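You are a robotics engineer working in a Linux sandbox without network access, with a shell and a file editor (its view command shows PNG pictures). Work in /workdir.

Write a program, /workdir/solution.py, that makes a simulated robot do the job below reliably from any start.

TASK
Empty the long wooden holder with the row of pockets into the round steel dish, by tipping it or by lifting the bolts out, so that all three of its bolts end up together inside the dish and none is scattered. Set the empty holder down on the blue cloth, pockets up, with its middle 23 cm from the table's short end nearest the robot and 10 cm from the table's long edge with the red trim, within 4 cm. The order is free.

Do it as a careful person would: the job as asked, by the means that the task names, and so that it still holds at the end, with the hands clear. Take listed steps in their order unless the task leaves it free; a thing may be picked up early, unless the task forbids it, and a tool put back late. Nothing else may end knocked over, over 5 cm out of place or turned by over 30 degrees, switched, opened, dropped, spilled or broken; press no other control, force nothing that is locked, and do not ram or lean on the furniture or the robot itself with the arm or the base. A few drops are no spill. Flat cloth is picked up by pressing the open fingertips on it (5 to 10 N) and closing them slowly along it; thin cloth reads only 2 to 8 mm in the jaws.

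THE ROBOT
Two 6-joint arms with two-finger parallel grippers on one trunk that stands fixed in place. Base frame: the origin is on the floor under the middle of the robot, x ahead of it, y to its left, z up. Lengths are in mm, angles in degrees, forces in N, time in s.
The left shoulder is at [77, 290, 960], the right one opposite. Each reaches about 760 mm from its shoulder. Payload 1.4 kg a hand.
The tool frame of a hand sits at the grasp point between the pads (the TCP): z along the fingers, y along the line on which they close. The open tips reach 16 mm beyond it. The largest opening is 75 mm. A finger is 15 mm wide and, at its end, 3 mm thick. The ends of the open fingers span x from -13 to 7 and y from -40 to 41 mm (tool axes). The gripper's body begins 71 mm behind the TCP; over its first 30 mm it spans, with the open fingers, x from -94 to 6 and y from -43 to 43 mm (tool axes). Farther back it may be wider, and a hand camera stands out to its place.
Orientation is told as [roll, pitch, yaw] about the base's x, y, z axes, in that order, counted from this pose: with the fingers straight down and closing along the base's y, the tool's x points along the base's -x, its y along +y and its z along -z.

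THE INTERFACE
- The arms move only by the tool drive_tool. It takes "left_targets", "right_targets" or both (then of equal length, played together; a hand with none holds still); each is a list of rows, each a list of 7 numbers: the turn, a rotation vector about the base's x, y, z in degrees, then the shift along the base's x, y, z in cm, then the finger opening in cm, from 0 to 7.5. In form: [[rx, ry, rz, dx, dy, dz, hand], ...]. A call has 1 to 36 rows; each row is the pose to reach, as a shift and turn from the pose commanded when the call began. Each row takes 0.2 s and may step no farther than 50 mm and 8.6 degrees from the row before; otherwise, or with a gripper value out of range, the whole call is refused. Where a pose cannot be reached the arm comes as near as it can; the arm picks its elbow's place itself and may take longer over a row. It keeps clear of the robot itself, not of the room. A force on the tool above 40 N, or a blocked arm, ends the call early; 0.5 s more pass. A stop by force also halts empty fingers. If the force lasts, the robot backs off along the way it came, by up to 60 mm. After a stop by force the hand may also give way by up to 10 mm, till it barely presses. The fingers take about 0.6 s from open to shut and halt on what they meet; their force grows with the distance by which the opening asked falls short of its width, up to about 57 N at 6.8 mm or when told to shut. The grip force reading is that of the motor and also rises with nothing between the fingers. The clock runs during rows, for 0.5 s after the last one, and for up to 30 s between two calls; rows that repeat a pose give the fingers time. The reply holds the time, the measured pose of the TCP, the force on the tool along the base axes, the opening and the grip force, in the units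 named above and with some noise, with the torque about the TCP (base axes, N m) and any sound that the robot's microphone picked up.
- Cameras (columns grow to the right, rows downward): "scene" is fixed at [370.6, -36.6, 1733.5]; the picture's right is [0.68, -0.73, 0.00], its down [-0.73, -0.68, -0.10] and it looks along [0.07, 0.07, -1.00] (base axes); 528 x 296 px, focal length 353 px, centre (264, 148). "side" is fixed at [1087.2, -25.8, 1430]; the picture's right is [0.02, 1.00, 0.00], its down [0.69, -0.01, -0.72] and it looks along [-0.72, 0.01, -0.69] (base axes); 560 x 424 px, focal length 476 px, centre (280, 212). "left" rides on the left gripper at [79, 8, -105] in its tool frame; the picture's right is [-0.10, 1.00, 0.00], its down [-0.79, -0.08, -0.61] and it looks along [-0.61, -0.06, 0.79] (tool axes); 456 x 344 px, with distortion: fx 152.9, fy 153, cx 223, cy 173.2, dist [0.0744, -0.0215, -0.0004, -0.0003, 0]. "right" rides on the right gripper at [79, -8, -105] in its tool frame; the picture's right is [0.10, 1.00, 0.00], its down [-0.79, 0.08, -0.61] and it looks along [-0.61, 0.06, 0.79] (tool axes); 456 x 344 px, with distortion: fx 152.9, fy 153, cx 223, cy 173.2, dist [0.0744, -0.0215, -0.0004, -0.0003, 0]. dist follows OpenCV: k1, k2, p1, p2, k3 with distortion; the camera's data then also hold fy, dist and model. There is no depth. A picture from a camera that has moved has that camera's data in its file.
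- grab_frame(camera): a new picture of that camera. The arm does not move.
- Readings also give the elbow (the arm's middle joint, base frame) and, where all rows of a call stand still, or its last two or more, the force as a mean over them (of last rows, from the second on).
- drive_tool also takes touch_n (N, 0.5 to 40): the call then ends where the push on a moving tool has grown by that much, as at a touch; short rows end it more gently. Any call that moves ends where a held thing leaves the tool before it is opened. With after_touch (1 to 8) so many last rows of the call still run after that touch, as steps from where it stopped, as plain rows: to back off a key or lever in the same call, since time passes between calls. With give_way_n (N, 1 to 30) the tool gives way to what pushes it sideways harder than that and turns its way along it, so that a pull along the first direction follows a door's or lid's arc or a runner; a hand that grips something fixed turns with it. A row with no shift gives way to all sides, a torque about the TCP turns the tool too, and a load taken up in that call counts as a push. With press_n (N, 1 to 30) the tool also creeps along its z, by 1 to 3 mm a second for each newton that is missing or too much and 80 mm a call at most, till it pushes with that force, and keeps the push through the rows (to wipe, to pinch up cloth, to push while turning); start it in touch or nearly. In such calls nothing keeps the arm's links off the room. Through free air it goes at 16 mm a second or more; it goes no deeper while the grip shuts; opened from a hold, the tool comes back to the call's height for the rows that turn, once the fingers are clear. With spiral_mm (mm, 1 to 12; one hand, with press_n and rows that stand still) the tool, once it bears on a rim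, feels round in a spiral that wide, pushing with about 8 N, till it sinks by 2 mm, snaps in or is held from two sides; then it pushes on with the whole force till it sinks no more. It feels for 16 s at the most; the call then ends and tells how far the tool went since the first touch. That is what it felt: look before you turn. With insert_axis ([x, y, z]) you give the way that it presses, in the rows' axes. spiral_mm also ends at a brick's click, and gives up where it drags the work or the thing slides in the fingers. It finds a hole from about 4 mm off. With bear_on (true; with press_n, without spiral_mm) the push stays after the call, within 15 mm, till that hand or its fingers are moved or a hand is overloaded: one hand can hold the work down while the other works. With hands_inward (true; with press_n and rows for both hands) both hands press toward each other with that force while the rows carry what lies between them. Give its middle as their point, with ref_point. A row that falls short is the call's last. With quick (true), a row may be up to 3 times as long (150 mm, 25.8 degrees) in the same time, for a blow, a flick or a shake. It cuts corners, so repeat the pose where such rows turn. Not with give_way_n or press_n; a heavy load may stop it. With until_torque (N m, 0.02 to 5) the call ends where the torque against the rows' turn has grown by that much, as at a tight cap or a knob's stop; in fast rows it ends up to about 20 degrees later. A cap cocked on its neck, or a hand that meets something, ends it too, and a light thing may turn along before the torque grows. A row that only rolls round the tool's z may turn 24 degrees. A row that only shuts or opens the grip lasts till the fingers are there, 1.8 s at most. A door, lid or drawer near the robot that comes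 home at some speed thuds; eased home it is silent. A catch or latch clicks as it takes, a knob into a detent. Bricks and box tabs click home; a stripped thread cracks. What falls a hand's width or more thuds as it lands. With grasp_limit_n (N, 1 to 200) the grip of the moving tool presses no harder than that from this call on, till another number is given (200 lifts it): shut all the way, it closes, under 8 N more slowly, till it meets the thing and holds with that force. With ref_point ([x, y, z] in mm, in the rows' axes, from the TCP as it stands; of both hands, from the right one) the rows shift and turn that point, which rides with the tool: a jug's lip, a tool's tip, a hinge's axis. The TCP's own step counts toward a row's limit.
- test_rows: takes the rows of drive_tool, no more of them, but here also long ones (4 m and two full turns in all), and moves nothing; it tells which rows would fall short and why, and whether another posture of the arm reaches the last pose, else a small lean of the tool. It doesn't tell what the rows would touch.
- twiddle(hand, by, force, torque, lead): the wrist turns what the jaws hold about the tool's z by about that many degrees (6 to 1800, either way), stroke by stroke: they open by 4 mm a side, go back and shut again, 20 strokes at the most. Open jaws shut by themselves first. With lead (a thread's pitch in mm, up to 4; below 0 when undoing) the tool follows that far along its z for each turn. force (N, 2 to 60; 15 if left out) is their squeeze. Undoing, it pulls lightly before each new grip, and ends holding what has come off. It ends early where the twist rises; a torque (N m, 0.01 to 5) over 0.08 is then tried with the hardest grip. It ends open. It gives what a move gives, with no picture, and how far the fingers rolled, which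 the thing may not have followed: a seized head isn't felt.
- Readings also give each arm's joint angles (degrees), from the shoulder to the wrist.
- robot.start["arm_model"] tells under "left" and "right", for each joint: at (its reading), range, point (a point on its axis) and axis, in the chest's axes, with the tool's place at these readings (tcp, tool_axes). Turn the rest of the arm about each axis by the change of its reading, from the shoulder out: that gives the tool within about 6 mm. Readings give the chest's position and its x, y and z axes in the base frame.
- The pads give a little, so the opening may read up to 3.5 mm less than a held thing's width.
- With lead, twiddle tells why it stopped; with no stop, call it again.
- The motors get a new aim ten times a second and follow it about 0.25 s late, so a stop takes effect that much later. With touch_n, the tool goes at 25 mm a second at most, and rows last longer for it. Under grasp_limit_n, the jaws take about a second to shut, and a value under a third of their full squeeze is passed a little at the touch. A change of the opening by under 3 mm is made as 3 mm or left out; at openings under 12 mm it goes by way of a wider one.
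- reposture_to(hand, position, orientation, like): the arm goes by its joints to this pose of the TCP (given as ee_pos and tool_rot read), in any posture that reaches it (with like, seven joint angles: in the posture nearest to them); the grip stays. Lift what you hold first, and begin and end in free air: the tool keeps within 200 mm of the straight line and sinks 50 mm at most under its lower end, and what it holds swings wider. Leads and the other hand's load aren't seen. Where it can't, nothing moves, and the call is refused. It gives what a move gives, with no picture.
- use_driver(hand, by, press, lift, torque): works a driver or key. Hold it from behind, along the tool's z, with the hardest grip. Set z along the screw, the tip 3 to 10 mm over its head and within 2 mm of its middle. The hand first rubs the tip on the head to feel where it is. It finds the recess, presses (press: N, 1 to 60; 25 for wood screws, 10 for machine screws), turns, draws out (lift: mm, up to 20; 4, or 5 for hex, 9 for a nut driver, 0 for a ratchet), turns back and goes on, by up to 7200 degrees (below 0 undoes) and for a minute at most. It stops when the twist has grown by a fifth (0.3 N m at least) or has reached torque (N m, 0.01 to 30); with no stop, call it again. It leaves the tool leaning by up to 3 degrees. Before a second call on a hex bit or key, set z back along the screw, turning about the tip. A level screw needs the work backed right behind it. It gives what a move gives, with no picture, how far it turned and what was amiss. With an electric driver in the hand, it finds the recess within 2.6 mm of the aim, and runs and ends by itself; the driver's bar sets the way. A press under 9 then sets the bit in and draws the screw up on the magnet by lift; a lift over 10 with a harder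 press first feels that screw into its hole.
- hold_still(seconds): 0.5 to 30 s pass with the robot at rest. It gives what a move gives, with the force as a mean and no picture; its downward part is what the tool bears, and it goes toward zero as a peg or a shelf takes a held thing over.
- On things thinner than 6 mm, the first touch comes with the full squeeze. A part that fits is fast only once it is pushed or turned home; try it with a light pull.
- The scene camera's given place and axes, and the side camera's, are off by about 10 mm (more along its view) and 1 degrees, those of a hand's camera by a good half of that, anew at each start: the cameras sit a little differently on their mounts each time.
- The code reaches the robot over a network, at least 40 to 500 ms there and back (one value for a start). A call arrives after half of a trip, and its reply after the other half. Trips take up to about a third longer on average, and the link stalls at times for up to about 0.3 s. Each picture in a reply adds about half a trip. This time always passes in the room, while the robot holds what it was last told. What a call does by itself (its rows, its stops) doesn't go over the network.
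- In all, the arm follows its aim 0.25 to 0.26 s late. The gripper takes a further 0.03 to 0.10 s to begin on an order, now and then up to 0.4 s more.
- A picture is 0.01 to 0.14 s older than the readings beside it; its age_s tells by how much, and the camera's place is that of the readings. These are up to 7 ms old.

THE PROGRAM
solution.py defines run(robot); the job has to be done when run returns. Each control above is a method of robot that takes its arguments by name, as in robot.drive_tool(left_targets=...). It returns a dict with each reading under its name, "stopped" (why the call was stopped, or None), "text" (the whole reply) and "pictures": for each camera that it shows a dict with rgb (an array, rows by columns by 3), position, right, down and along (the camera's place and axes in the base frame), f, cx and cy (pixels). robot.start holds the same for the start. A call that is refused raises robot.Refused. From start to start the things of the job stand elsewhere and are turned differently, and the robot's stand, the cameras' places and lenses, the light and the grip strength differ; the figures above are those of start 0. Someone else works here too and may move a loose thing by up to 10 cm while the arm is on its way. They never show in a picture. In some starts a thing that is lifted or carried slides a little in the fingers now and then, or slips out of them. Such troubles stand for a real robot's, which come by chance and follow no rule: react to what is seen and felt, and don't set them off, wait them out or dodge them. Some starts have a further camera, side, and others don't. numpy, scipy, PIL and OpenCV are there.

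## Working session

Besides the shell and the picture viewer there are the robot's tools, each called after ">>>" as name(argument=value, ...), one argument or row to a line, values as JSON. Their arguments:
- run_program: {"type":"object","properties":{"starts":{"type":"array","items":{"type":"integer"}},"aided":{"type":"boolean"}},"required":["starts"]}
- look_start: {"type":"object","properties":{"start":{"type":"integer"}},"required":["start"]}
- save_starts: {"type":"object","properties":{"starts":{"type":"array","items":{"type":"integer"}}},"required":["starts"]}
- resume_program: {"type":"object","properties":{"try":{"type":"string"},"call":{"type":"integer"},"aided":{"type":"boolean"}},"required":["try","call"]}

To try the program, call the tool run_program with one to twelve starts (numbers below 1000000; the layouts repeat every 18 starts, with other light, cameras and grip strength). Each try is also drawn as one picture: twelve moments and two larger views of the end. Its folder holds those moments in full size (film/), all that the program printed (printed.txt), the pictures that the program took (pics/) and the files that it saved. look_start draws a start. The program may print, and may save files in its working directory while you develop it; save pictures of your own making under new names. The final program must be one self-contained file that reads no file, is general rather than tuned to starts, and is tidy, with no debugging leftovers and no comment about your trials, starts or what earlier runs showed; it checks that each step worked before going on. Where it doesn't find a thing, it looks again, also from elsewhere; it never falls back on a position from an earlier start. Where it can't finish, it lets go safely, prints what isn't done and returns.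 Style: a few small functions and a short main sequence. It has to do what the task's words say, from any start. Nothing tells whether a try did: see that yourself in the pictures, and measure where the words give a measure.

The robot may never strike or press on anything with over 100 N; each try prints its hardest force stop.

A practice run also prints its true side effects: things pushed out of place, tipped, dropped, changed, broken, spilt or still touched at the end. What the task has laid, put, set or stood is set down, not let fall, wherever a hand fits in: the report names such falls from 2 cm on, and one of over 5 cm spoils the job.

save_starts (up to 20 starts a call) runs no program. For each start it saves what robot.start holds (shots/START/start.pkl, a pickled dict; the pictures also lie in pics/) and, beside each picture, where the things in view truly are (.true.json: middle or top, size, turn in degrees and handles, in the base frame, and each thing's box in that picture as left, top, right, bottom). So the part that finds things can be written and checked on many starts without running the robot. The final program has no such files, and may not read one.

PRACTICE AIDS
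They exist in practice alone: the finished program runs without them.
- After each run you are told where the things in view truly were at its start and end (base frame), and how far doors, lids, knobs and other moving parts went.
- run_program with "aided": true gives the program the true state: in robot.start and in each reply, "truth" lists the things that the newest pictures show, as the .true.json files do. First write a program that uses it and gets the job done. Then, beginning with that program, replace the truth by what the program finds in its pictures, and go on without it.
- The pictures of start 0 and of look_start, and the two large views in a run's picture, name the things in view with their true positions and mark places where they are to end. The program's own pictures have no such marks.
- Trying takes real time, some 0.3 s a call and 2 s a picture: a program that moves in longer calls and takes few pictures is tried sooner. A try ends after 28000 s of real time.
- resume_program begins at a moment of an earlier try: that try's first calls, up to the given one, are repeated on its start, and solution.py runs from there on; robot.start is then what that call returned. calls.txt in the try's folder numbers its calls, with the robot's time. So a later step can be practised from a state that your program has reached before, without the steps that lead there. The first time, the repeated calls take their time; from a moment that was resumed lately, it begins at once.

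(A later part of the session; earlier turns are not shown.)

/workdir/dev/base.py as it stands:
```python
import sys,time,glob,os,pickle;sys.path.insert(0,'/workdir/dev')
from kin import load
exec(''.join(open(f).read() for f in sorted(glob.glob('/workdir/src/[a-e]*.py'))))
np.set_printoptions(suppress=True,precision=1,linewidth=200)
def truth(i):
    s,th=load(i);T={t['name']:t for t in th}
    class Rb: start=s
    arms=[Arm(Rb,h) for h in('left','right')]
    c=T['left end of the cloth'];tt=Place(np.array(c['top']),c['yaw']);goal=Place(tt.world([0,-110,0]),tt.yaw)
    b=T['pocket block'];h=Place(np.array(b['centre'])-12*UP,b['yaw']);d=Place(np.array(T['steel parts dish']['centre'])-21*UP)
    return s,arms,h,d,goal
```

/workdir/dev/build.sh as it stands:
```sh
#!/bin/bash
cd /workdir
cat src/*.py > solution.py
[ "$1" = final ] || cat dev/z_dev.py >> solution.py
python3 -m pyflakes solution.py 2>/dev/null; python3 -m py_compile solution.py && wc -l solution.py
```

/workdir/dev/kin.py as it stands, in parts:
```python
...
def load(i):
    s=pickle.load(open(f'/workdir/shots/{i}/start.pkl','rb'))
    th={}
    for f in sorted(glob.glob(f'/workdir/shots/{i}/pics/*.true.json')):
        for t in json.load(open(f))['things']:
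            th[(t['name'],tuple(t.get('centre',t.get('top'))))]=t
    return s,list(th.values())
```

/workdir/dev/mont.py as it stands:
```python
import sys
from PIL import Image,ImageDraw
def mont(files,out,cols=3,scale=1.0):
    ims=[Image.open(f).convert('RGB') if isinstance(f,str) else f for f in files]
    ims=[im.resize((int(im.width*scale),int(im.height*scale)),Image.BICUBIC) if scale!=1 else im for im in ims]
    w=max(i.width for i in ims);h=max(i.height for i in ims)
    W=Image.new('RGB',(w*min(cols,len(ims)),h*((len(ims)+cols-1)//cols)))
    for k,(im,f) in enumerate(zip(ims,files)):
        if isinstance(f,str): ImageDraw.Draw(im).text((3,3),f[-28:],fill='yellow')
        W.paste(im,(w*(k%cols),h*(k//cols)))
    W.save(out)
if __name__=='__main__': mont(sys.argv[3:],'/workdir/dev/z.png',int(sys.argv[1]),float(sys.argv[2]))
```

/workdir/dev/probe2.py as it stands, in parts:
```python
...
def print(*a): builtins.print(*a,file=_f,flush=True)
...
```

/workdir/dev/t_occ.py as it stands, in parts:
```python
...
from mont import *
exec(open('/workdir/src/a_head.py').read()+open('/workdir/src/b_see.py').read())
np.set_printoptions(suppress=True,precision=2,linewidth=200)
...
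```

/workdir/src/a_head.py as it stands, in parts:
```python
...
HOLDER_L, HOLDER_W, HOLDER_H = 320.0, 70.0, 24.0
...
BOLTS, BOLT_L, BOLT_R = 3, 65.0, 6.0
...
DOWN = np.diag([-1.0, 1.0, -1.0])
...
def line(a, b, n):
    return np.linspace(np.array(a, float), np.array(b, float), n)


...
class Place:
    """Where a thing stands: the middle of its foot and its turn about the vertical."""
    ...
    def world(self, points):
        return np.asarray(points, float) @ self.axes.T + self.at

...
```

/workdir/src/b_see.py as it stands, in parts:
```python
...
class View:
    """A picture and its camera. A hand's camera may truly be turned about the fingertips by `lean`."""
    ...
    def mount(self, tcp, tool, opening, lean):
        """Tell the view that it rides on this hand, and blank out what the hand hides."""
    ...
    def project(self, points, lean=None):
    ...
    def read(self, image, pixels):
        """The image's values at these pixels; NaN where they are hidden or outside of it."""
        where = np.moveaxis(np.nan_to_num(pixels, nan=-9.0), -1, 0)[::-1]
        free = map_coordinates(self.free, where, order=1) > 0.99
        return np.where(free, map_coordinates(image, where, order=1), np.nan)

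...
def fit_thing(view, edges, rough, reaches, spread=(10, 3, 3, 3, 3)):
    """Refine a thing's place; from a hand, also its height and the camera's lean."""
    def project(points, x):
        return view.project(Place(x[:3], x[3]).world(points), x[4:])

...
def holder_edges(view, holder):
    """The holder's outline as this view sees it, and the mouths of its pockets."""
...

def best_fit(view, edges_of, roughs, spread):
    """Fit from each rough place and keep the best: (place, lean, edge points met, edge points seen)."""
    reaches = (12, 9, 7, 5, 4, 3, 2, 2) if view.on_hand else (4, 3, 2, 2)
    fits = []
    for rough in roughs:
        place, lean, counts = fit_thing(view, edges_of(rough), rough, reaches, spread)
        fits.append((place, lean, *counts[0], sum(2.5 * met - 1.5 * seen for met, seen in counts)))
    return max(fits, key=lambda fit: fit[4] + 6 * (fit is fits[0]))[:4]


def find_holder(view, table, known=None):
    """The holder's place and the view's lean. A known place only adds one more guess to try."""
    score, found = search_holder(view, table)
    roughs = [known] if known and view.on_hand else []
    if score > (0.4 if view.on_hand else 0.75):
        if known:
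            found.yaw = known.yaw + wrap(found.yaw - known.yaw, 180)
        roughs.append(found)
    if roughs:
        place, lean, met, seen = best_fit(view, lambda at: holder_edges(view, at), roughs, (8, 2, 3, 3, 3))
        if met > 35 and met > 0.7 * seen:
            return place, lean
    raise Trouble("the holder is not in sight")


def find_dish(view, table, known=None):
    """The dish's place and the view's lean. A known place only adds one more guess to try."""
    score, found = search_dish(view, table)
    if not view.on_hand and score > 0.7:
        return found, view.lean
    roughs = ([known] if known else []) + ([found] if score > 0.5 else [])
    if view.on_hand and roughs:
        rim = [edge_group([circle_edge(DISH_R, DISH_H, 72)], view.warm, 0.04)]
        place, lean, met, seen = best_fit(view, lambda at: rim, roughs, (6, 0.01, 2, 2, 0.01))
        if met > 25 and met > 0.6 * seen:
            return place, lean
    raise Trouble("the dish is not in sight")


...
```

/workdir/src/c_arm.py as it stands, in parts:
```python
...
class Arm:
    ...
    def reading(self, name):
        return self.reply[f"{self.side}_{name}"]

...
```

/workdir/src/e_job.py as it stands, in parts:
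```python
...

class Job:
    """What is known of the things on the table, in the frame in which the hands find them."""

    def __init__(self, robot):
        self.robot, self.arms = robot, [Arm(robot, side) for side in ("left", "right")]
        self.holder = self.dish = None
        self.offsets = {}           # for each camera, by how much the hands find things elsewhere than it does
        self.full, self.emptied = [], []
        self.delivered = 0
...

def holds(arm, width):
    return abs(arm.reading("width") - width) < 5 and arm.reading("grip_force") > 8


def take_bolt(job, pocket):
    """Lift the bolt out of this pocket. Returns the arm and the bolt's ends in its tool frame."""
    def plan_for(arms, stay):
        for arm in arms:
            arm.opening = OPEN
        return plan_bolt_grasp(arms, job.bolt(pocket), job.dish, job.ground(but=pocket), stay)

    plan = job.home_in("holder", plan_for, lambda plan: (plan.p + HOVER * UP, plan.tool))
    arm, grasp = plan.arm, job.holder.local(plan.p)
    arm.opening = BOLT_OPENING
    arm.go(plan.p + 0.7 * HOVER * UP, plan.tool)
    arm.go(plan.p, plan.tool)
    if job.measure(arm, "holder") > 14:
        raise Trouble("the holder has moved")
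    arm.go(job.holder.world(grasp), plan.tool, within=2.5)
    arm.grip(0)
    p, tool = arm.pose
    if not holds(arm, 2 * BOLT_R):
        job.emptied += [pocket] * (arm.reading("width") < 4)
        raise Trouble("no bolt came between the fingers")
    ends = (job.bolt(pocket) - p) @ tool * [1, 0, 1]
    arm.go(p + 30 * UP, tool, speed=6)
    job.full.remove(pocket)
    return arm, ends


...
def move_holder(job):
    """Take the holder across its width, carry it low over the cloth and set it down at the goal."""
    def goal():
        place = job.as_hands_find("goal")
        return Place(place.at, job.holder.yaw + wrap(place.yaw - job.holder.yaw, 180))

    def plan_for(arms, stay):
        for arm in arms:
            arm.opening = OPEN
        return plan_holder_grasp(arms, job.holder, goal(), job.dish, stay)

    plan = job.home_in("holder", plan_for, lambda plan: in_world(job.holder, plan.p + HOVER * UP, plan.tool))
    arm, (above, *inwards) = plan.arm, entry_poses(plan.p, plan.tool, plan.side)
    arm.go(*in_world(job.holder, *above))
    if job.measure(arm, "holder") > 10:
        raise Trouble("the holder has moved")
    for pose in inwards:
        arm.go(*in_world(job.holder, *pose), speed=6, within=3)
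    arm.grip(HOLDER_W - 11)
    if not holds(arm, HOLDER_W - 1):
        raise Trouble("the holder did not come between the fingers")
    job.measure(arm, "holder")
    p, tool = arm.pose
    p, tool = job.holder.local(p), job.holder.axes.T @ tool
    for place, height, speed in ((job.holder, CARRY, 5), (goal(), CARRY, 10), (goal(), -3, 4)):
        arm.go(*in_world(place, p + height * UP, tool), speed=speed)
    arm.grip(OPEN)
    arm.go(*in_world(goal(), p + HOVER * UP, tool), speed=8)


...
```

```bash
cd /workdir; head -60 runs/007_start0/log.txt; head -40 runs/007_start3/log.txt
```

```text
   3.5    #1 l n=14 [250.9 491.9 996.1] w 75.0 0.1 F [3.6 3.1 1.3] 
   6.8    #2 r n=13 [ 250.3 -490.   995.9] w 75.0 0.0 F [ 1.5 -0.2  0.9] 
   6.8 bolt_signs [12.9 16.4 17.3  4.4  3.6  2.8] (0.0s)
   6.8 survey scene holder [483.4 -49.4] -41.7 dish [623.3  67.7] goal [ 473.7 -137.9] -43.7 full [-25, -75, -125] (0.6s)
   6.8 plan_bolt_grasp right cost 25.4 p [387.9  35.6 825.8] z [-11.4   9.5 -55.3] y 50 side 0 (1.7s)
  13.9    #4 r n=19 [387.8  34.9 876. ] w 75.0 0.0 F [-6.  -4.9 -0.9] 
  13.9 measure holder moved 7.3 at [490.4 -47.2 760.1] -42.5 lean [-0.2 -0.7  1.6] shift [-5.4  0.7  0.5] err [-0.6 -8.2  0.1] 1.5 (0.5s)
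  13.9 plan_bolt_grasp right cost 28.9 p [395.9  39.1 825.1] z [  0.    0.  -57.3] y 50 side 0 (0.8s)
  17.4    #6 r n=5 [394.3  37.1 867.8] w 75.0 0.0 F [-0.5 -1.7 -2.8] 
  17.4 measure holder moved 2.3 at [492.4 -48.3 759.7] -42.5 lean [ 0.3 -0.8  1.7] shift [-5.3  0.7  0.6] err [ 1.4 -9.3 -0.3] 1.5 (0.6s)
  17.4 plan_bolt_grasp right cost 28.2 p [398.   38.2 824.7] z [  0.    0.  -57.3] y 50 side 0 (0.8s)
  20.8    #8 r n=5 [398.8  37.8 860.9] w 39.9 0.0 F [-2.1 -1.2  1.4] 
  20.8 go to [398.   38.2 859.7] miss [ 0.8 -0.4  1.2] [-0.1 -0.  -0.1] (0.0s)
  22.7    #9 r n=6 [397.9  38.4 823.9] w 39.9 0.0 F [-0.7 -0.6  1.1] 
  22.7 go to [398.   38.2 824.7] miss [-0.1  0.2 -0.8] [-0.1 -0.1 -0.1] (0.0s)
  22.7 find_holder TROUBLE the holder is not in sight
  22.7 measure TROUBLE the holder is not in sight
  25.1    #11 r n=3 [398.   38.  823.1] w 54.9 0.1 F [-1.9 -1.5  1.1] 
  30.1    #12 r n=21 [ 251.5 -490.7  996. ] w 54.9 0.0 F [ 0.3 -0.2  1.4] 
  30.1 bolt_signs [12.7 16.  16.9  4.6  3.7  2.9] (0.0s)
  30.1 survey scene holder [483.5 -49.5] -41.7 dish [620.5  70.4] goal [ 473.7 -137.9] -43.8 full [-25, -75, -125] (0.7s)
  30.1 plan_bolt_grasp left cost 25.4 p [400.   37.6 825.8] z [  9.5  11.4 -55.3] y -40 side 0 (1.9s)
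  39.1    #14 l n=27 [399.4  36.8 875.5] w 75.0 0.0 F [-1.2  1.8  0.5] 
  39.1 measure holder moved 12.8 at [484.7 -39.4 766.8] -43.0 lean [ 1.  -0.6  2.9] shift None err [-6.3 -0.4  6.8] 1.0 (0.6s)
  39.1 plan_bolt_grasp left cost 27.9 p [394.7  48.4 832.6] z [  7.4  12.8 -55.3] y -30 side 0 (1.0s)
  42.8    #16 l n=5 [393.2  47.8 878.4] w 75.0 0.0 F [-0.2  0.4 -0.9] 
  42.8 measure holder moved 2.9 at [485.9 -36.9 767.4] -42.9 lean [ 1.1 -0.9  2.6] shift None err [-5.1  2.1  7.4] 1.1 (0.6s)
  42.8 plan_bolt_grasp left cost 27.4 p [396.3  50.5 833.1] z [  9.5  11.4 -55.3] y -40 side 0 (1.1s)
  46.7    #18 l n=6 [394.7  49.2 866.8] w 39.9 0.0 F [ 2.4 -4.6 -0.3] 
  46.7 go to [396.3  50.5 868.1] miss [-1.6 -1.3 -1.3] [0.2 0.2 0.1] (0.0s)
  48.8    #19 l n=7 [395.4  50.4 833.3] w 39.9 0.0 F [-0.1  0.7  1.6] 
  48.8 go to [396.3  50.5 833.1] miss [-0.9 -0.1  0.2] [-0.   0.1  0.2] (0.0s)
  48.8 measure holder moved 12.0 at [491.6 -44.7 760.2] -43.0 lean [-0.1 -0.4  2.8] shift [-1.9  7.8  6.3] err [ 0.6 -5.7  0.2] 1.0 (0.6s)
  51.5    #21 l n=5 [401.8  43.6 826.2] w 39.9 0.0 F [-2.   3.2 -0.3] 
  51.5 go to [402.   42.8 826. ] miss [-0.2  0.8  0.2] [0.1 0.2 0.1] (0.0s)
  53.0    #22 l n=3 [401.9  43.8 826.4] w 6.6 57.1 F [-2.3  3.6  1.1] 
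  54.7    #23 l n=3 [402.   43.8 826. ] w 39.6 0.1 F [-2.6  4.6  0.4] 
  61.1    #24 l n=28 [250.8 492.8 996.5] w 39.6 0.1 F [ 0.6 -0.9 -0.2] 
  61.1 bolt_signs [11.3 16.4 17.   4.3  3.6  2.8] (0.0s)
  61.1 survey scene holder [483.5 -49.5] -41.7 dish [623.4  67.7] goal [ 473.7 -137.9] -43.7 full [-25, -75, -125] (0.7s)
  61.1 plan_bolt_grasp left cost 25.3 p [399.1  40.8 825.8] z [  9.5  11.4 -55.3] y -40 side 0 (1.8s)
  70.0    #26 l n=27 [397.8  42.3 875.3] w 74.7 0.1 F [-2.9  3.7 -0.4] 
  70.0 measure holder moved 4.4 at [493.9 -42.2 761. ] -42.2 lean [ 1.4 -1.3  3.7] shift [-1.9  7.8  6.3] err [ 2.9 -3.2  1. ] 1.8 (0.6s)
  70.0 plan_bolt_grasp left cost 26.8 p [403.2  44.  826.8] z [  9.5  11.4 -55.3] y -40 side 0 (1.1s)
  73.8    #28 l n=5 [403.7  43.4 864. ] w 39.6 0.2 F [-0.8 -0.4  1.4] 
  73.8 go to [403.2  44.  861.8] miss [ 0.5 -0.6  2.2] [-0.  -0.2  0. ] (0.0s)
  76.0    #29 l n=7 [402.4  44.1 826.5] w 39.6 0.0 F [ 0.2 -1.1  0.8] 
  76.0 go to [403.2  44.  826.8] miss [-0.8  0.1 -0.3] [-0.  -0.2  0. ] (0.0s)
  76.0 measure holder moved 2.2 at [492.5 -43.6 760. ] -42.1 lean [ 0.  -0.2  3.6] shift [-1.8  7.9  6.1] err [ 1.5 -4.6 -0. ] 1.9 (0.6s)
  78.3    #31 l n=4 [401.9  44.  825.7] w 39.6 0.0 F [-0.8  2.1  1.1] 
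  78.3 go to [401.7  42.5 825.7] miss [ 0.2  1.5 -0. ] [0.1 0.4 0.1] (0.0s)
  79.8    #32 l n=3 [402.   43.4 825.6] w 6.6 57.2 F [0.7 1.2 0.1] 
  81.3    #33 l n=3 [402.4  43.2 825.7] w 39.6 0.1 F [0.9 0.  0.6] 
  87.7    #34 l n=28 [251.3 492.1 996.3] w 39.6 0.1 F [1.9 1.5 1.5] 
  87.7 bolt_signs [12.2 16.1 17.1  4.5  3.9  2.9] (0.0s)
  87.7 survey scene holder [483.5 -49.5] -41.7 dish [620.5  70.4] goal [ 473.7 -137.9] -43.7 full [-25, -75, -125] (0.7s)
  87.7 plan_bolt_grasp left cost 25.5 p [400.6  41.5 825.8] z [ 11.4   9.5 -55.3] y -50 side 0 (1.7s)
  96.9    #36 l n=29 [399.2  42.9 875.2] w 75.0 0.1 F [-2.5  4.3  0.3] 
  96.9 measure holder moved 1.5 at [491.4 -45.1 760.2] -41.9 lean [-0.3  0.2  4.1] shift [-1.9  7.9  6.3] err [ 0.4 -6.1  0.2] 2.1 (0.6s)
  96.9 plan_bolt_grasp left cost 26.8 p [400.3  40.6 825.9] z [  9.5  11.4 -55.3] y -40 side 0 (1.1s)
   3.4    #1 l n=14 [250.3 492.2 994.8] w 74.9 0.1 F [2.9 2.  0.9] 
   6.4    #2 r n=12 [ 251.7 -490.8  996.6] w 74.9 0.1 F [ 1.3 -1.8  1.3] 
   6.4 bolt_signs [24.3 24.9 22.6  4.   2.5  2.7] (0.0s)
   6.4 survey scene holder [ 616.  -113.2] -35.3 dish [707.6   8.7] goal [429.2 -80.8] -44.9 full [-75, -125, -25] (0.7s)
   6.4 plan_bolt_grasp left cost 28.2 p [514.  -38.7 823.2] z [ -0.  -35.3 -45.2] y -0 side 0 (0.8s)
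  13.0    #4 l n=22 [515.5 -39.1 877.6] w 74.9 0.1 F [0.4 0.2 0.6] 
  13.0 measure holder moved 21.4 at [ 623.2 -133.3  762.3] -35.2 lean [-0.7  0.7  0.2] shift [-9.6 -0.8  5.5] err [-1.8 -7.3  2.3] 0.8 (0.5s)
  13.0 plan_bolt_grasp left cost 31.0 p [520.7 -58.8 825.4] z [  6.1 -34.7 -45.2] y 10 side 0 (0.3s)
  15.8    #6 l n=5 [520.  -57.1 870.6] w 74.9 0.2 F [-3.4  2.6 -1.1] 
  15.8 measure holder moved 1.2 at [ 623.  -133.8  763.3] -35.2 lean [-0.6  0.7  0.2] shift [-9.4 -1.1  5.8] err [-2.  -7.8  3.3] 0.8 (0.6s)
  15.8 plan_bolt_grasp left cost 29.9 p [520.4 -59.4 826.4] z [  6.1 -34.7 -45.2] y 10 side 0 (0.3s)
  18.2    #8 l n=4 [520.1 -57.2 859.5] w 40.2 0.0 F [ 5.4 -2.7  0.1] 
  18.2 go to [520.4 -59.4 861.4] miss [-0.3  2.2 -1.9] [0.3 0.4 0.1] (0.0s)
  20.2    #9 l n=7 [521.5 -59.3 826.7] w 40.2 0.0 F [ 1.8 -0.2  1.7] 
  20.2 go to [520.4 -59.4 826.4] miss [1.1 0.1 0.3] [0.1 0.2 0.1] (0.0s)
  20.2 measure holder moved 1.1 at [ 623.3 -132.8  763. ] -35.2 lean [-0.2  0.4  0.2] shift [-9.3 -1.1  5.5] err [-1.7 -6.8  3. ] 0.8 (0.6s)
  22.5    #11 l n=5 [520.9 -58.7 824.2] w 40.2 0.0 F [ 4.1 -2.5 -0.8] 
  22.5 go to [520.8 -58.3 826.2] miss [ 0.1 -0.4 -2. ] [-0.   0.2 -0.1] (0.0s)
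  23.9    #12 l n=3 [521.2 -58.9 824.4] w 6.6 49.7 F [ 4.9 -2.9  0.1] 
  25.7    #13 l n=3 [520.8 -59.1 824. ] w 39.4 0.1 F [-1.3  0.8 -0.2] 
  32.4    #14 l n=30 [250.5 489.7 994.4] w 39.4 0.1 F [-1.  -1.3  0.9] 
  32.4 bolt_signs [24.5 22.5 22.1  3.6  2.8  3.3] (0.0s)
  32.4 survey scene holder [ 615.5 -113.1] -35.2 dish [707.6   8.7] goal [429.1 -80.8] -44.9 full [-125, -75, -25] (0.7s)
  32.4 plan_bolt_grasp right cost 28.9 p [522.6 -63.1 825.8] z [ 11.4  -9.5 -55.3] y -130 side 0 (0.8s)
  40.2    #16 r n=28 [523.7 -62.  874.4] w 74.9 0.0 F [2.9 1.9 0.7] 
  40.2 measure holder moved 16.7 at [ 623.8 -116.9  763.3] -35.2 lean [-1.1  0.7 -0.1] shift [1.9 0.6 4.9] err [-1.2  9.1  3.3] -0.2 (0.6s)
  40.2 plan_bolt_grasp right cost 29.1 p [523.9 -46.7 829.1] z [ 11.4  -9.5 -55.3] y -130 side 0 (0.6s)
  43.0    #18 r n=4 [525.  -48.  882.4] w 74.9 0.0 F [-5.6 -4.5 -0.8] 
  43.0 measure holder moved 0.6 at [ 624.  -116.6  762.8] -35.3 lean [-1.4  0.4 -0.1] shift [1.8 0.5 5.1] err [-1.   9.4  2.8] -0.3 (0.6s)
  43.0 plan_bolt_grasp right cost 29.4 p [524.1 -46.3 828.6] z [ 11.4  -9.5 -55.3] y -130 side 0 (0.6s)
  46.2    #20 r n=6 [524.  -47.3 861.1] w 40.2 0.1 F [ 1.1 -0.2  1.3] 
  46.2 go to [524.1 -46.3 863.6] miss [-0.1 -1.  -2.5] [ 0.  -0.1  0.1] (0.0s)
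  48.0    #21 r n=6 [523.8 -47.  828.2] w 40.2 0.1 F [0.2 0.  1.4] 
  48.0 go to [524.1 -46.3 828.6] miss [-0.3 -0.7 -0.4] [ 0.1 -0.2  0.1] (0.0s)
  48.0 measure holder moved 2.0 at [ 623.3 -118.5  762.4] -35.3 lean [-1.8  0.5 -0. ] shift [1.9 0.3 4.9] err [-1.7  7.5  2.4] -0.3 (0.6s)
  50.3    #23 r n=5 [523.6 -47.8 827.2] w 40.2 0.0 F [ 3.1  2.4 -0.5] 
  50.3 go to [523.5 -48.2 828.1] miss [ 0.1  0.4 -0.9] [-0.3  0.1  0.1] (0.0s)
  51.9    #24 r n=3 [522.3 -49.1 824.8] w 6.6 50.2 F [-1.2 -1.8  0.9] 
  53.5    #25 r n=3 [522.2 -48.4 824.9] w 39.8 0.0 F [ 0.8  0.6 -1.8] 
  61.2    #26 r n=35 [ 250.9 -487.7  994.9] w 39.8 0.0 F [-1.3  1.8 -0.7] 
```

```bash
cd /workdir; ls runs/007_start0/pics | grep png | head -20; python3 dev/mont.py 3 1.3 runs/007_start0/pics/0{05,10,15,20}_*.png runs/007_start3/pics/0{05,10}_*.png
```

```text
000_left.png
000_right.png
000_scene.png
000_side.png
004_scene.png
007_right.png
009_right.png
013_right.png
017_scene.png
020_left.png
022_left.png
026_left.png
033_scene.png
036_left.png
040_left.png
047_scene.png
050_left.png
054_left.png
061_scene.png
064_left.pngTraceback (most recent call last):
  File "/workdir/dev/mont.py", line 12, in <module>
    if __name__=='__main__': mont(sys.argv[3:],'/workdir/dev/z.png',int(sys.argv[1]),float(sys.argv[2]))
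                             ~~~~^^^^^^^^^^^^^^^^^^^^^^^^^^^^^^^^^^^^^^^^^^^^^^^^^^^^^^^^^^^^^^^^^^^^^^^
  File "/workdir/dev/mont.py", line 4, in mont
    ims=[Image.open(f).convert('RGB') if isinstance(f,str) else f for f in files]
         ~~~~~~~~~~^^^
    fp = builtins.open(filename, "rb")
FileNotFoundError: [Errno 2] No such file or directory: 'runs/007_start0/pics/005_*.png'
```

```bash
cd /workdir; cat > dev/rep.py <<'E'
"""offline replay of logged pictures"""
exec(open('/workdir/dev/base.py').read())
from mont import mont,Image,ImageDraw
def logof(run): return pickle.load(open(glob.glob(f'/workdir/runs/{run}*')[0]+'/log.pkl','rb'))
def pose_of(e):
    r=e['reply'][e['cam']];h=e['cam']
    return np.array(r[h+'_ee_pos']),Rotation.from_euler('xyz',r[h+'_tool_rot'],degrees=True).as_matrix()@DOWN,r[h+'_width']
def view_of(e,shift=None,lean=(0,0,0)):
    v=View(e['pic'])
    if e['cam'] in('left','right'):
        p,t,w=pose_of(e)
        if shift is not None: v.eye=v.eye+t@np.array(shift)
        v.mount(p,t,w,lean)
    return v
def overlay(v,edges=(),pl=None,lean=None,sc=2,pts=None):
    im=Image.fromarray(v.picture['rgb']).resize((v.rgb.shape[1]*sc,v.rgb.shape[0]*sc),Image.BICUBIC);d=ImageDraw.Draw(im)
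    P=[v.project(pl.world(e[0]),lean) for e in edges]+([pts] if pts is not None else [])
    for q in P:
        for x,y in q:
            if np.isfinite(x): x=(x+.5)*sc;y=(y+.5)*sc;d.rectangle((x-.6,y-.6,x+.6,y+.6),fill='lime')
    c,_=cv2.findContours((v.free<.5).astype(np.uint8),cv2.RETR_LIST,cv2.CHAIN_APPROX_SIMPLE)
    for k in c:
        if len(k)>2:d.line([tuple((p[0]+.5)*sc) for p in k],fill='cyan')
    return im
E
python3 - <<'E'
exec(open('/workdir/dev/rep.py').read())
L={e['n']:e for e in logof('007_start0')}
s,arms,h,d,goal=truth(0)
ims=[]
for n,sh in ((7,(-5.3,.7,.6)),(10,(-5.3,.7,.6)),(15,(-1.9,7.8,6.3)),(20,(-1.9,7.8,6.3))):
    v=view_of(L[n],sh,(.3,-.8,1.7));k=Place(np.array([492.4,-48.3,759.7]),-42.5)
    e=holder_edges(v,k);pl,lean,m=fit_thing(v,e,k,(12,9,7,5,4,3,2,2),(8,2,3,3,3));print(n,pl,lean,m)
    ims.append(overlay(v,e,pl,lean))
mont(ims,'/workdir/dev/z.png',2,.9)
E
```

```text
7 Place(at=array([492.8, -47.7, 759.7]), yaw=np.float64(-42.51659207772953)) [ 0.6 -1.   1.7] [(np.int64(101), np.int64(103)), (np.int64(31), np.int64(42))]
10 Place(at=array([495. , -46.4, 758.9]), yaw=np.float64(-42.41505771764105)) [ 0.3 -2.   1.4] [(np.int64(31), np.int64(37)), (np.int64(22), np.int64(32))]
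15 Place(at=array([491.9, -44.2, 761.4]), yaw=np.float64(-43.07262965254557)) [ 1.1 -1.   2.9] [(np.int64(119), np.int64(121)), (np.int64(26), np.int64(47))]
20 Place(at=array([490.9, -45.2, 760. ]), yaw=np.float64(-42.9908421018438)) [-0.5  0.1  2.8] [(np.int64(89), np.int64(90)), (np.int64(23), np.int64(40))]
```

View /workdir/dev/z.png

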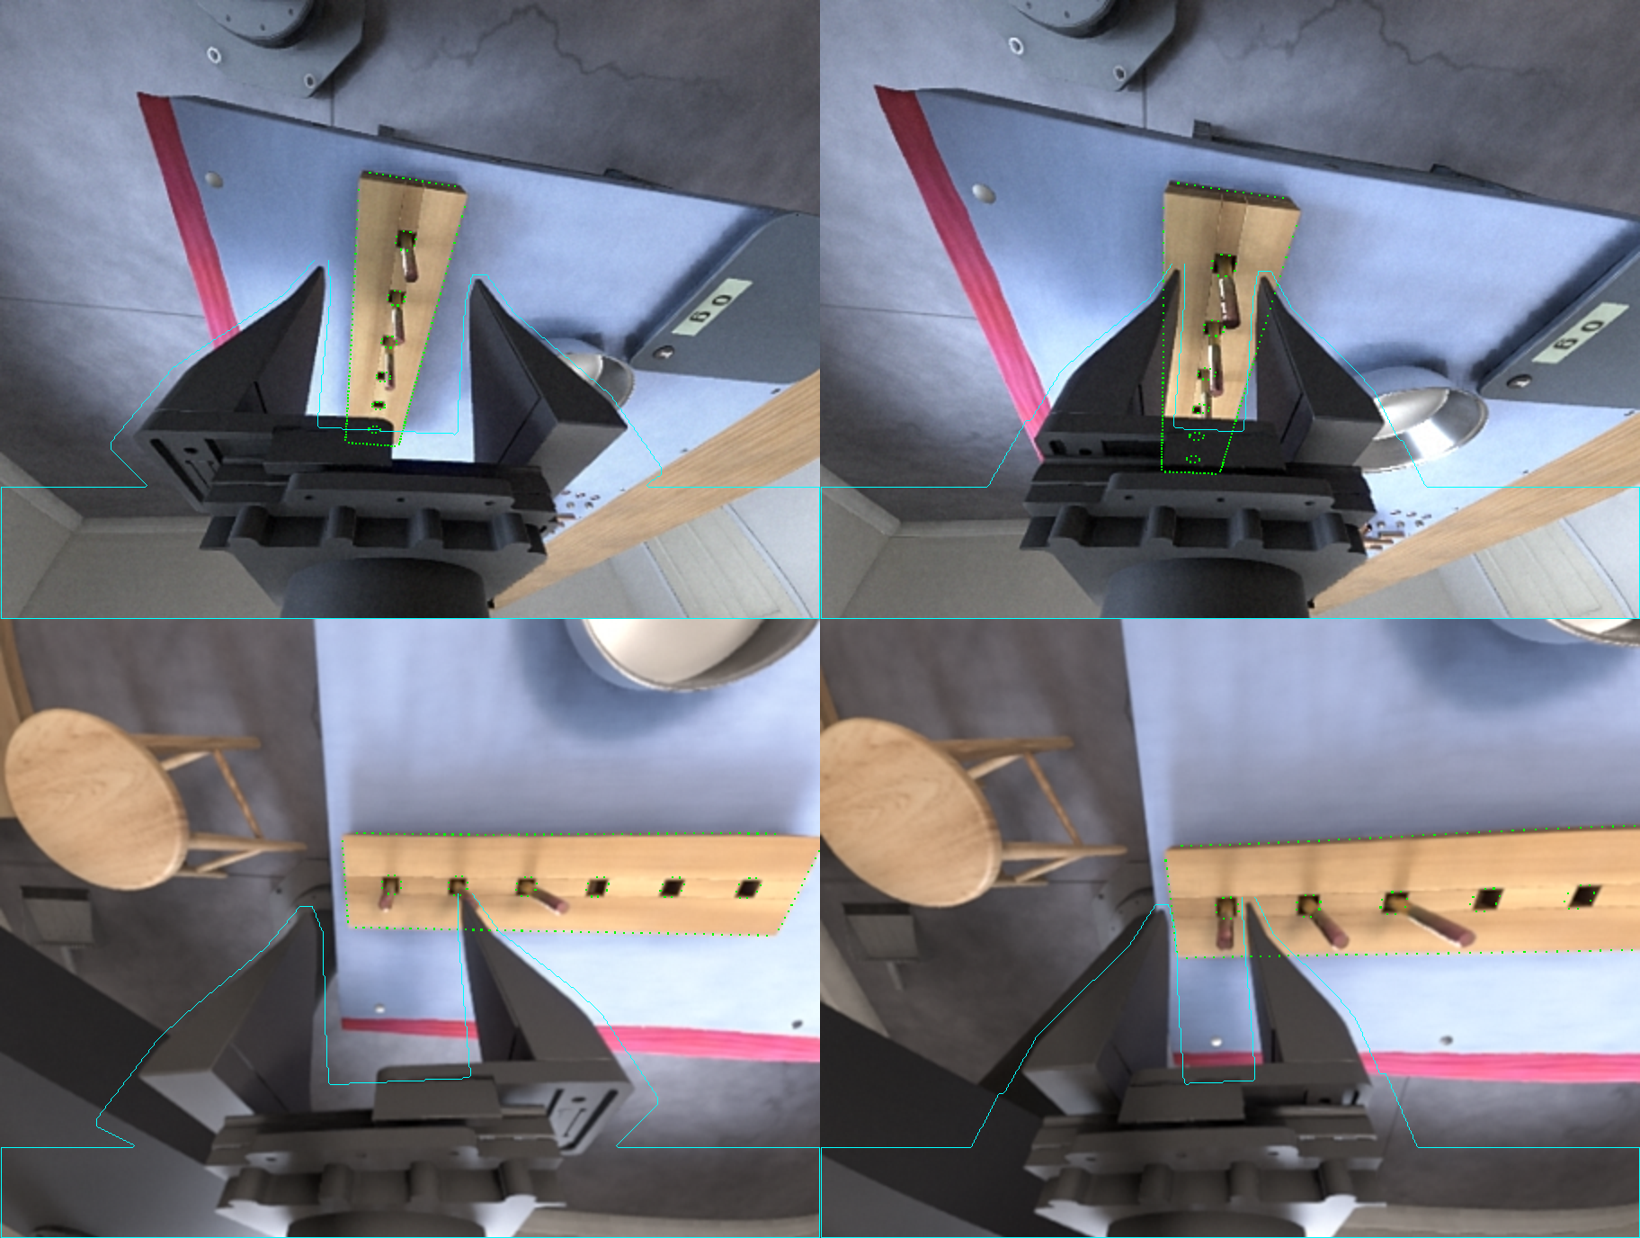

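```bash
cd /workdir; python3 - <<'E'
p='src/b_see.py';s=open(p).read()
a=s.index('def best_fit');b=s.index('def find_holder')
s=s[:a]+'''def best_fit(view, edges_of, roughs, spread):
    """Fit from each rough place and keep the best: (place, lean, edge points met, share of the outline met)."""
    reaches = (12, 9, 7, 5, 4, 3, 2, 2) if view.on_hand else (4, 3, 2, 2)
    fits = []
    for rough in roughs:
        place, lean, counts = fit_thing(view, edges_of(rough), rough, reaches, spread)
        met, seen = np.array(counts).T
        fits.append((place, lean, met.sum(), met[0] / max(seen[0], 1), (2.5 * met - 1.5 * seen).sum()))
    return max(fits, key=lambda fit: fit[4] + 6 * (fit is fits[0]))[:4]


'''+s[b:]
s=s.replace('''place, lean, met, seen = best_fit(view, lambda at: holder_edges(view, at), roughs, (8, 2, 3, 3, 3))
        if met > 35 and met > 0.7 * seen:''','''place, lean, met, share = best_fit(view, lambda at: holder_edges(view, at), roughs, (8, 2, 3, 3, 3))
        if met > 35 and share > 0.7:''')
s=s.replace('''place, lean, met, seen = best_fit(view, lambda at: rim, roughs, (6, 0.01, 2, 2, 0.01))
        if met > 25 and met > 0.6 * seen:''','''place, lean, met, share = best_fit(view, lambda at: rim, roughs, (6, 0.01, 2, 2, 0.01))
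        if met > 25 and share > 0.6:''')
open(p,'w').write(s)
p='src/e_job.py';s=open(p).read()
s=s.replace('''def holds(arm, width):
    return abs(arm.reading("width") - width) < 5 and arm.reading("grip_force") > 8''','''def holds(arm, widths):
    return widths[0] < arm.reading("width") < widths[1] and arm.reading("grip_force") > 8''')
s=s.replace("holds(arm, 2 * BOLT_R)","holds(arm, BOLT_WIDTHS)").replace("holds(arm, HOLDER_W - 1)","holds(arm, HOLDER_WIDTHS)").replace('arm.reading("width") < 4','arm.reading("width") < BOLT_WIDTHS[0]')
s=s.replace("class Job:",'''BOLT_WIDTHS, HOLDER_WIDTHS = (3.0, 15.0), (63.0, 73.0)      # what the opening reads with these in the fingers


class Job:''')
open(p,'w').write(s)
E
dev/build.sh
```

```text
993 solution.py
```

>>> run_program(
  starts=[0,3],
  aided=true,
)

```text
start 0: the program ran to its end; ended at 331 s after 137 calls; force stops 0; side effects: none; picture: runs/008_start0/film.png
truly, at the start (base frame, mm): cone bolt middle [400.0, 47.0, 804.0], turned -44.0 degrees; steel parts dish middle [635.0, 72.0, 781.0], turned -45.0 degrees; cone bolt middle [436.0, 12.0, 804.0], turned -24.0 degrees; sleeved bolt middle [473.0, -22.0, 804.0], turned -4.0 degrees; pocket block middle [491.0, -39.0, 772.0], turned -44.0 degrees; left end of the cloth top [552.0, -56.0, 760.0], turned -45.0 degrees; digital scale tare button middle [655.0, 185.0, 779.0], slid to -0.0 (shut 0.0, open 2.0)
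truly, at the end (base frame, mm): cone bolt middle [583.0, 88.0, 796.0], turned 175.0 degrees; steel parts dish middle [635.0, 72.0, 781.0], turned -45.0 degrees; cone bolt middle [645.0, 70.0, 779.0], turned 47.0 degrees; sleeved bolt middle [620.0, 63.0, 779.0], turned -161.0 degrees; pocket block middle [491.0, -39.0, 772.0], turned -44.0 degrees; left end of the cloth top [552.0, -56.0, 760.0], turned -45.0 degrees; digital scale tare button middle [655.0, 185.0, 779.0], slid to -0.0 (shut 0.0, open 2.0); digital scale middle [677.0, 285.0, 769.0], turned -45.0 degrees; black-headed key middle [755.0, -342.0, 763.0], turned to 0.0 degrees (shut 0.0, open 50.0); key bunch middle [718.0, -382.0, 767.0], turned -45.0 degrees
truly, parts that move: digital scale tare button slides from 0 (shut) to 2 (open) mm: -0 at the start, -0 to -0 on the way, -0 at the end; black-headed key turns from 0 (shut) to 50 (open) degrees: 0 at the start, 0 to 0 on the way, 0 at the end; steel key turns from 0 (shut) to 50 (open) degrees: -0 at the start, -0 to -0 on the way, -0 at the end
the dish is not in sight
no bolt came between the fingers
no bolt came between the fingers
no bolt came between the fingers
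no bolt came between the fingers
the holder has moved
the holder has moved
the holder has moved
the holder has moved
the holder has moved
not done

start 3: the program ran to its end; ended at 168 s after 80 calls; force stops 0; side effects: none; picture: runs/008_start3/film.png
truly, at the start (base frame, mm): cone bolt middle [523.0, -53.0, 804.0], turned -36.0 degrees; steel parts dish middle [714.0, -7.0, 781.0], turned -45.0 degrees; cone bolt middle [564.0, -82.0, 804.0], turned -16.0 degrees; sleeved bolt middle [605.0, -111.0, 804.0], turned 4.0 degrees; pocket block middle [625.0, -126.0, 772.0], turned -36.0 degrees; left end of the cloth top [516.0, -21.0, 760.0], turned -45.0 degrees
truly, at the end (base frame, mm): cone bolt middle [712.0, -53.0, 779.0], turned 90.0 degrees; steel parts dish middle [714.0, -7.0, 781.0], turned -45.0 degrees; cone bolt middle [712.0, -17.0, 779.0], turned -119.0 degrees; sleeved bolt middle [733.0, -20.0, 786.0], turned -28.0 degrees; pocket block middle [429.0, -101.0, 772.0], turned -45.0 degrees; left end of the cloth top [516.0, -21.0, 760.0], turned -45.0 degrees
truly, parts that move: digital scale tare button slides from 0 (shut) to 2 (open) mm: -0 at the start, -0 to -0 on the way, -0 at the end; black-headed key turns from 0 (shut) to 50 (open) degrees: 0 at the start, 0 to 0 on the way, 0 at the end; steel key turns from 0 (shut) to 50 (open) degrees: -0 at the start, -0 to -0 on the way, -0 at the end
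done
```

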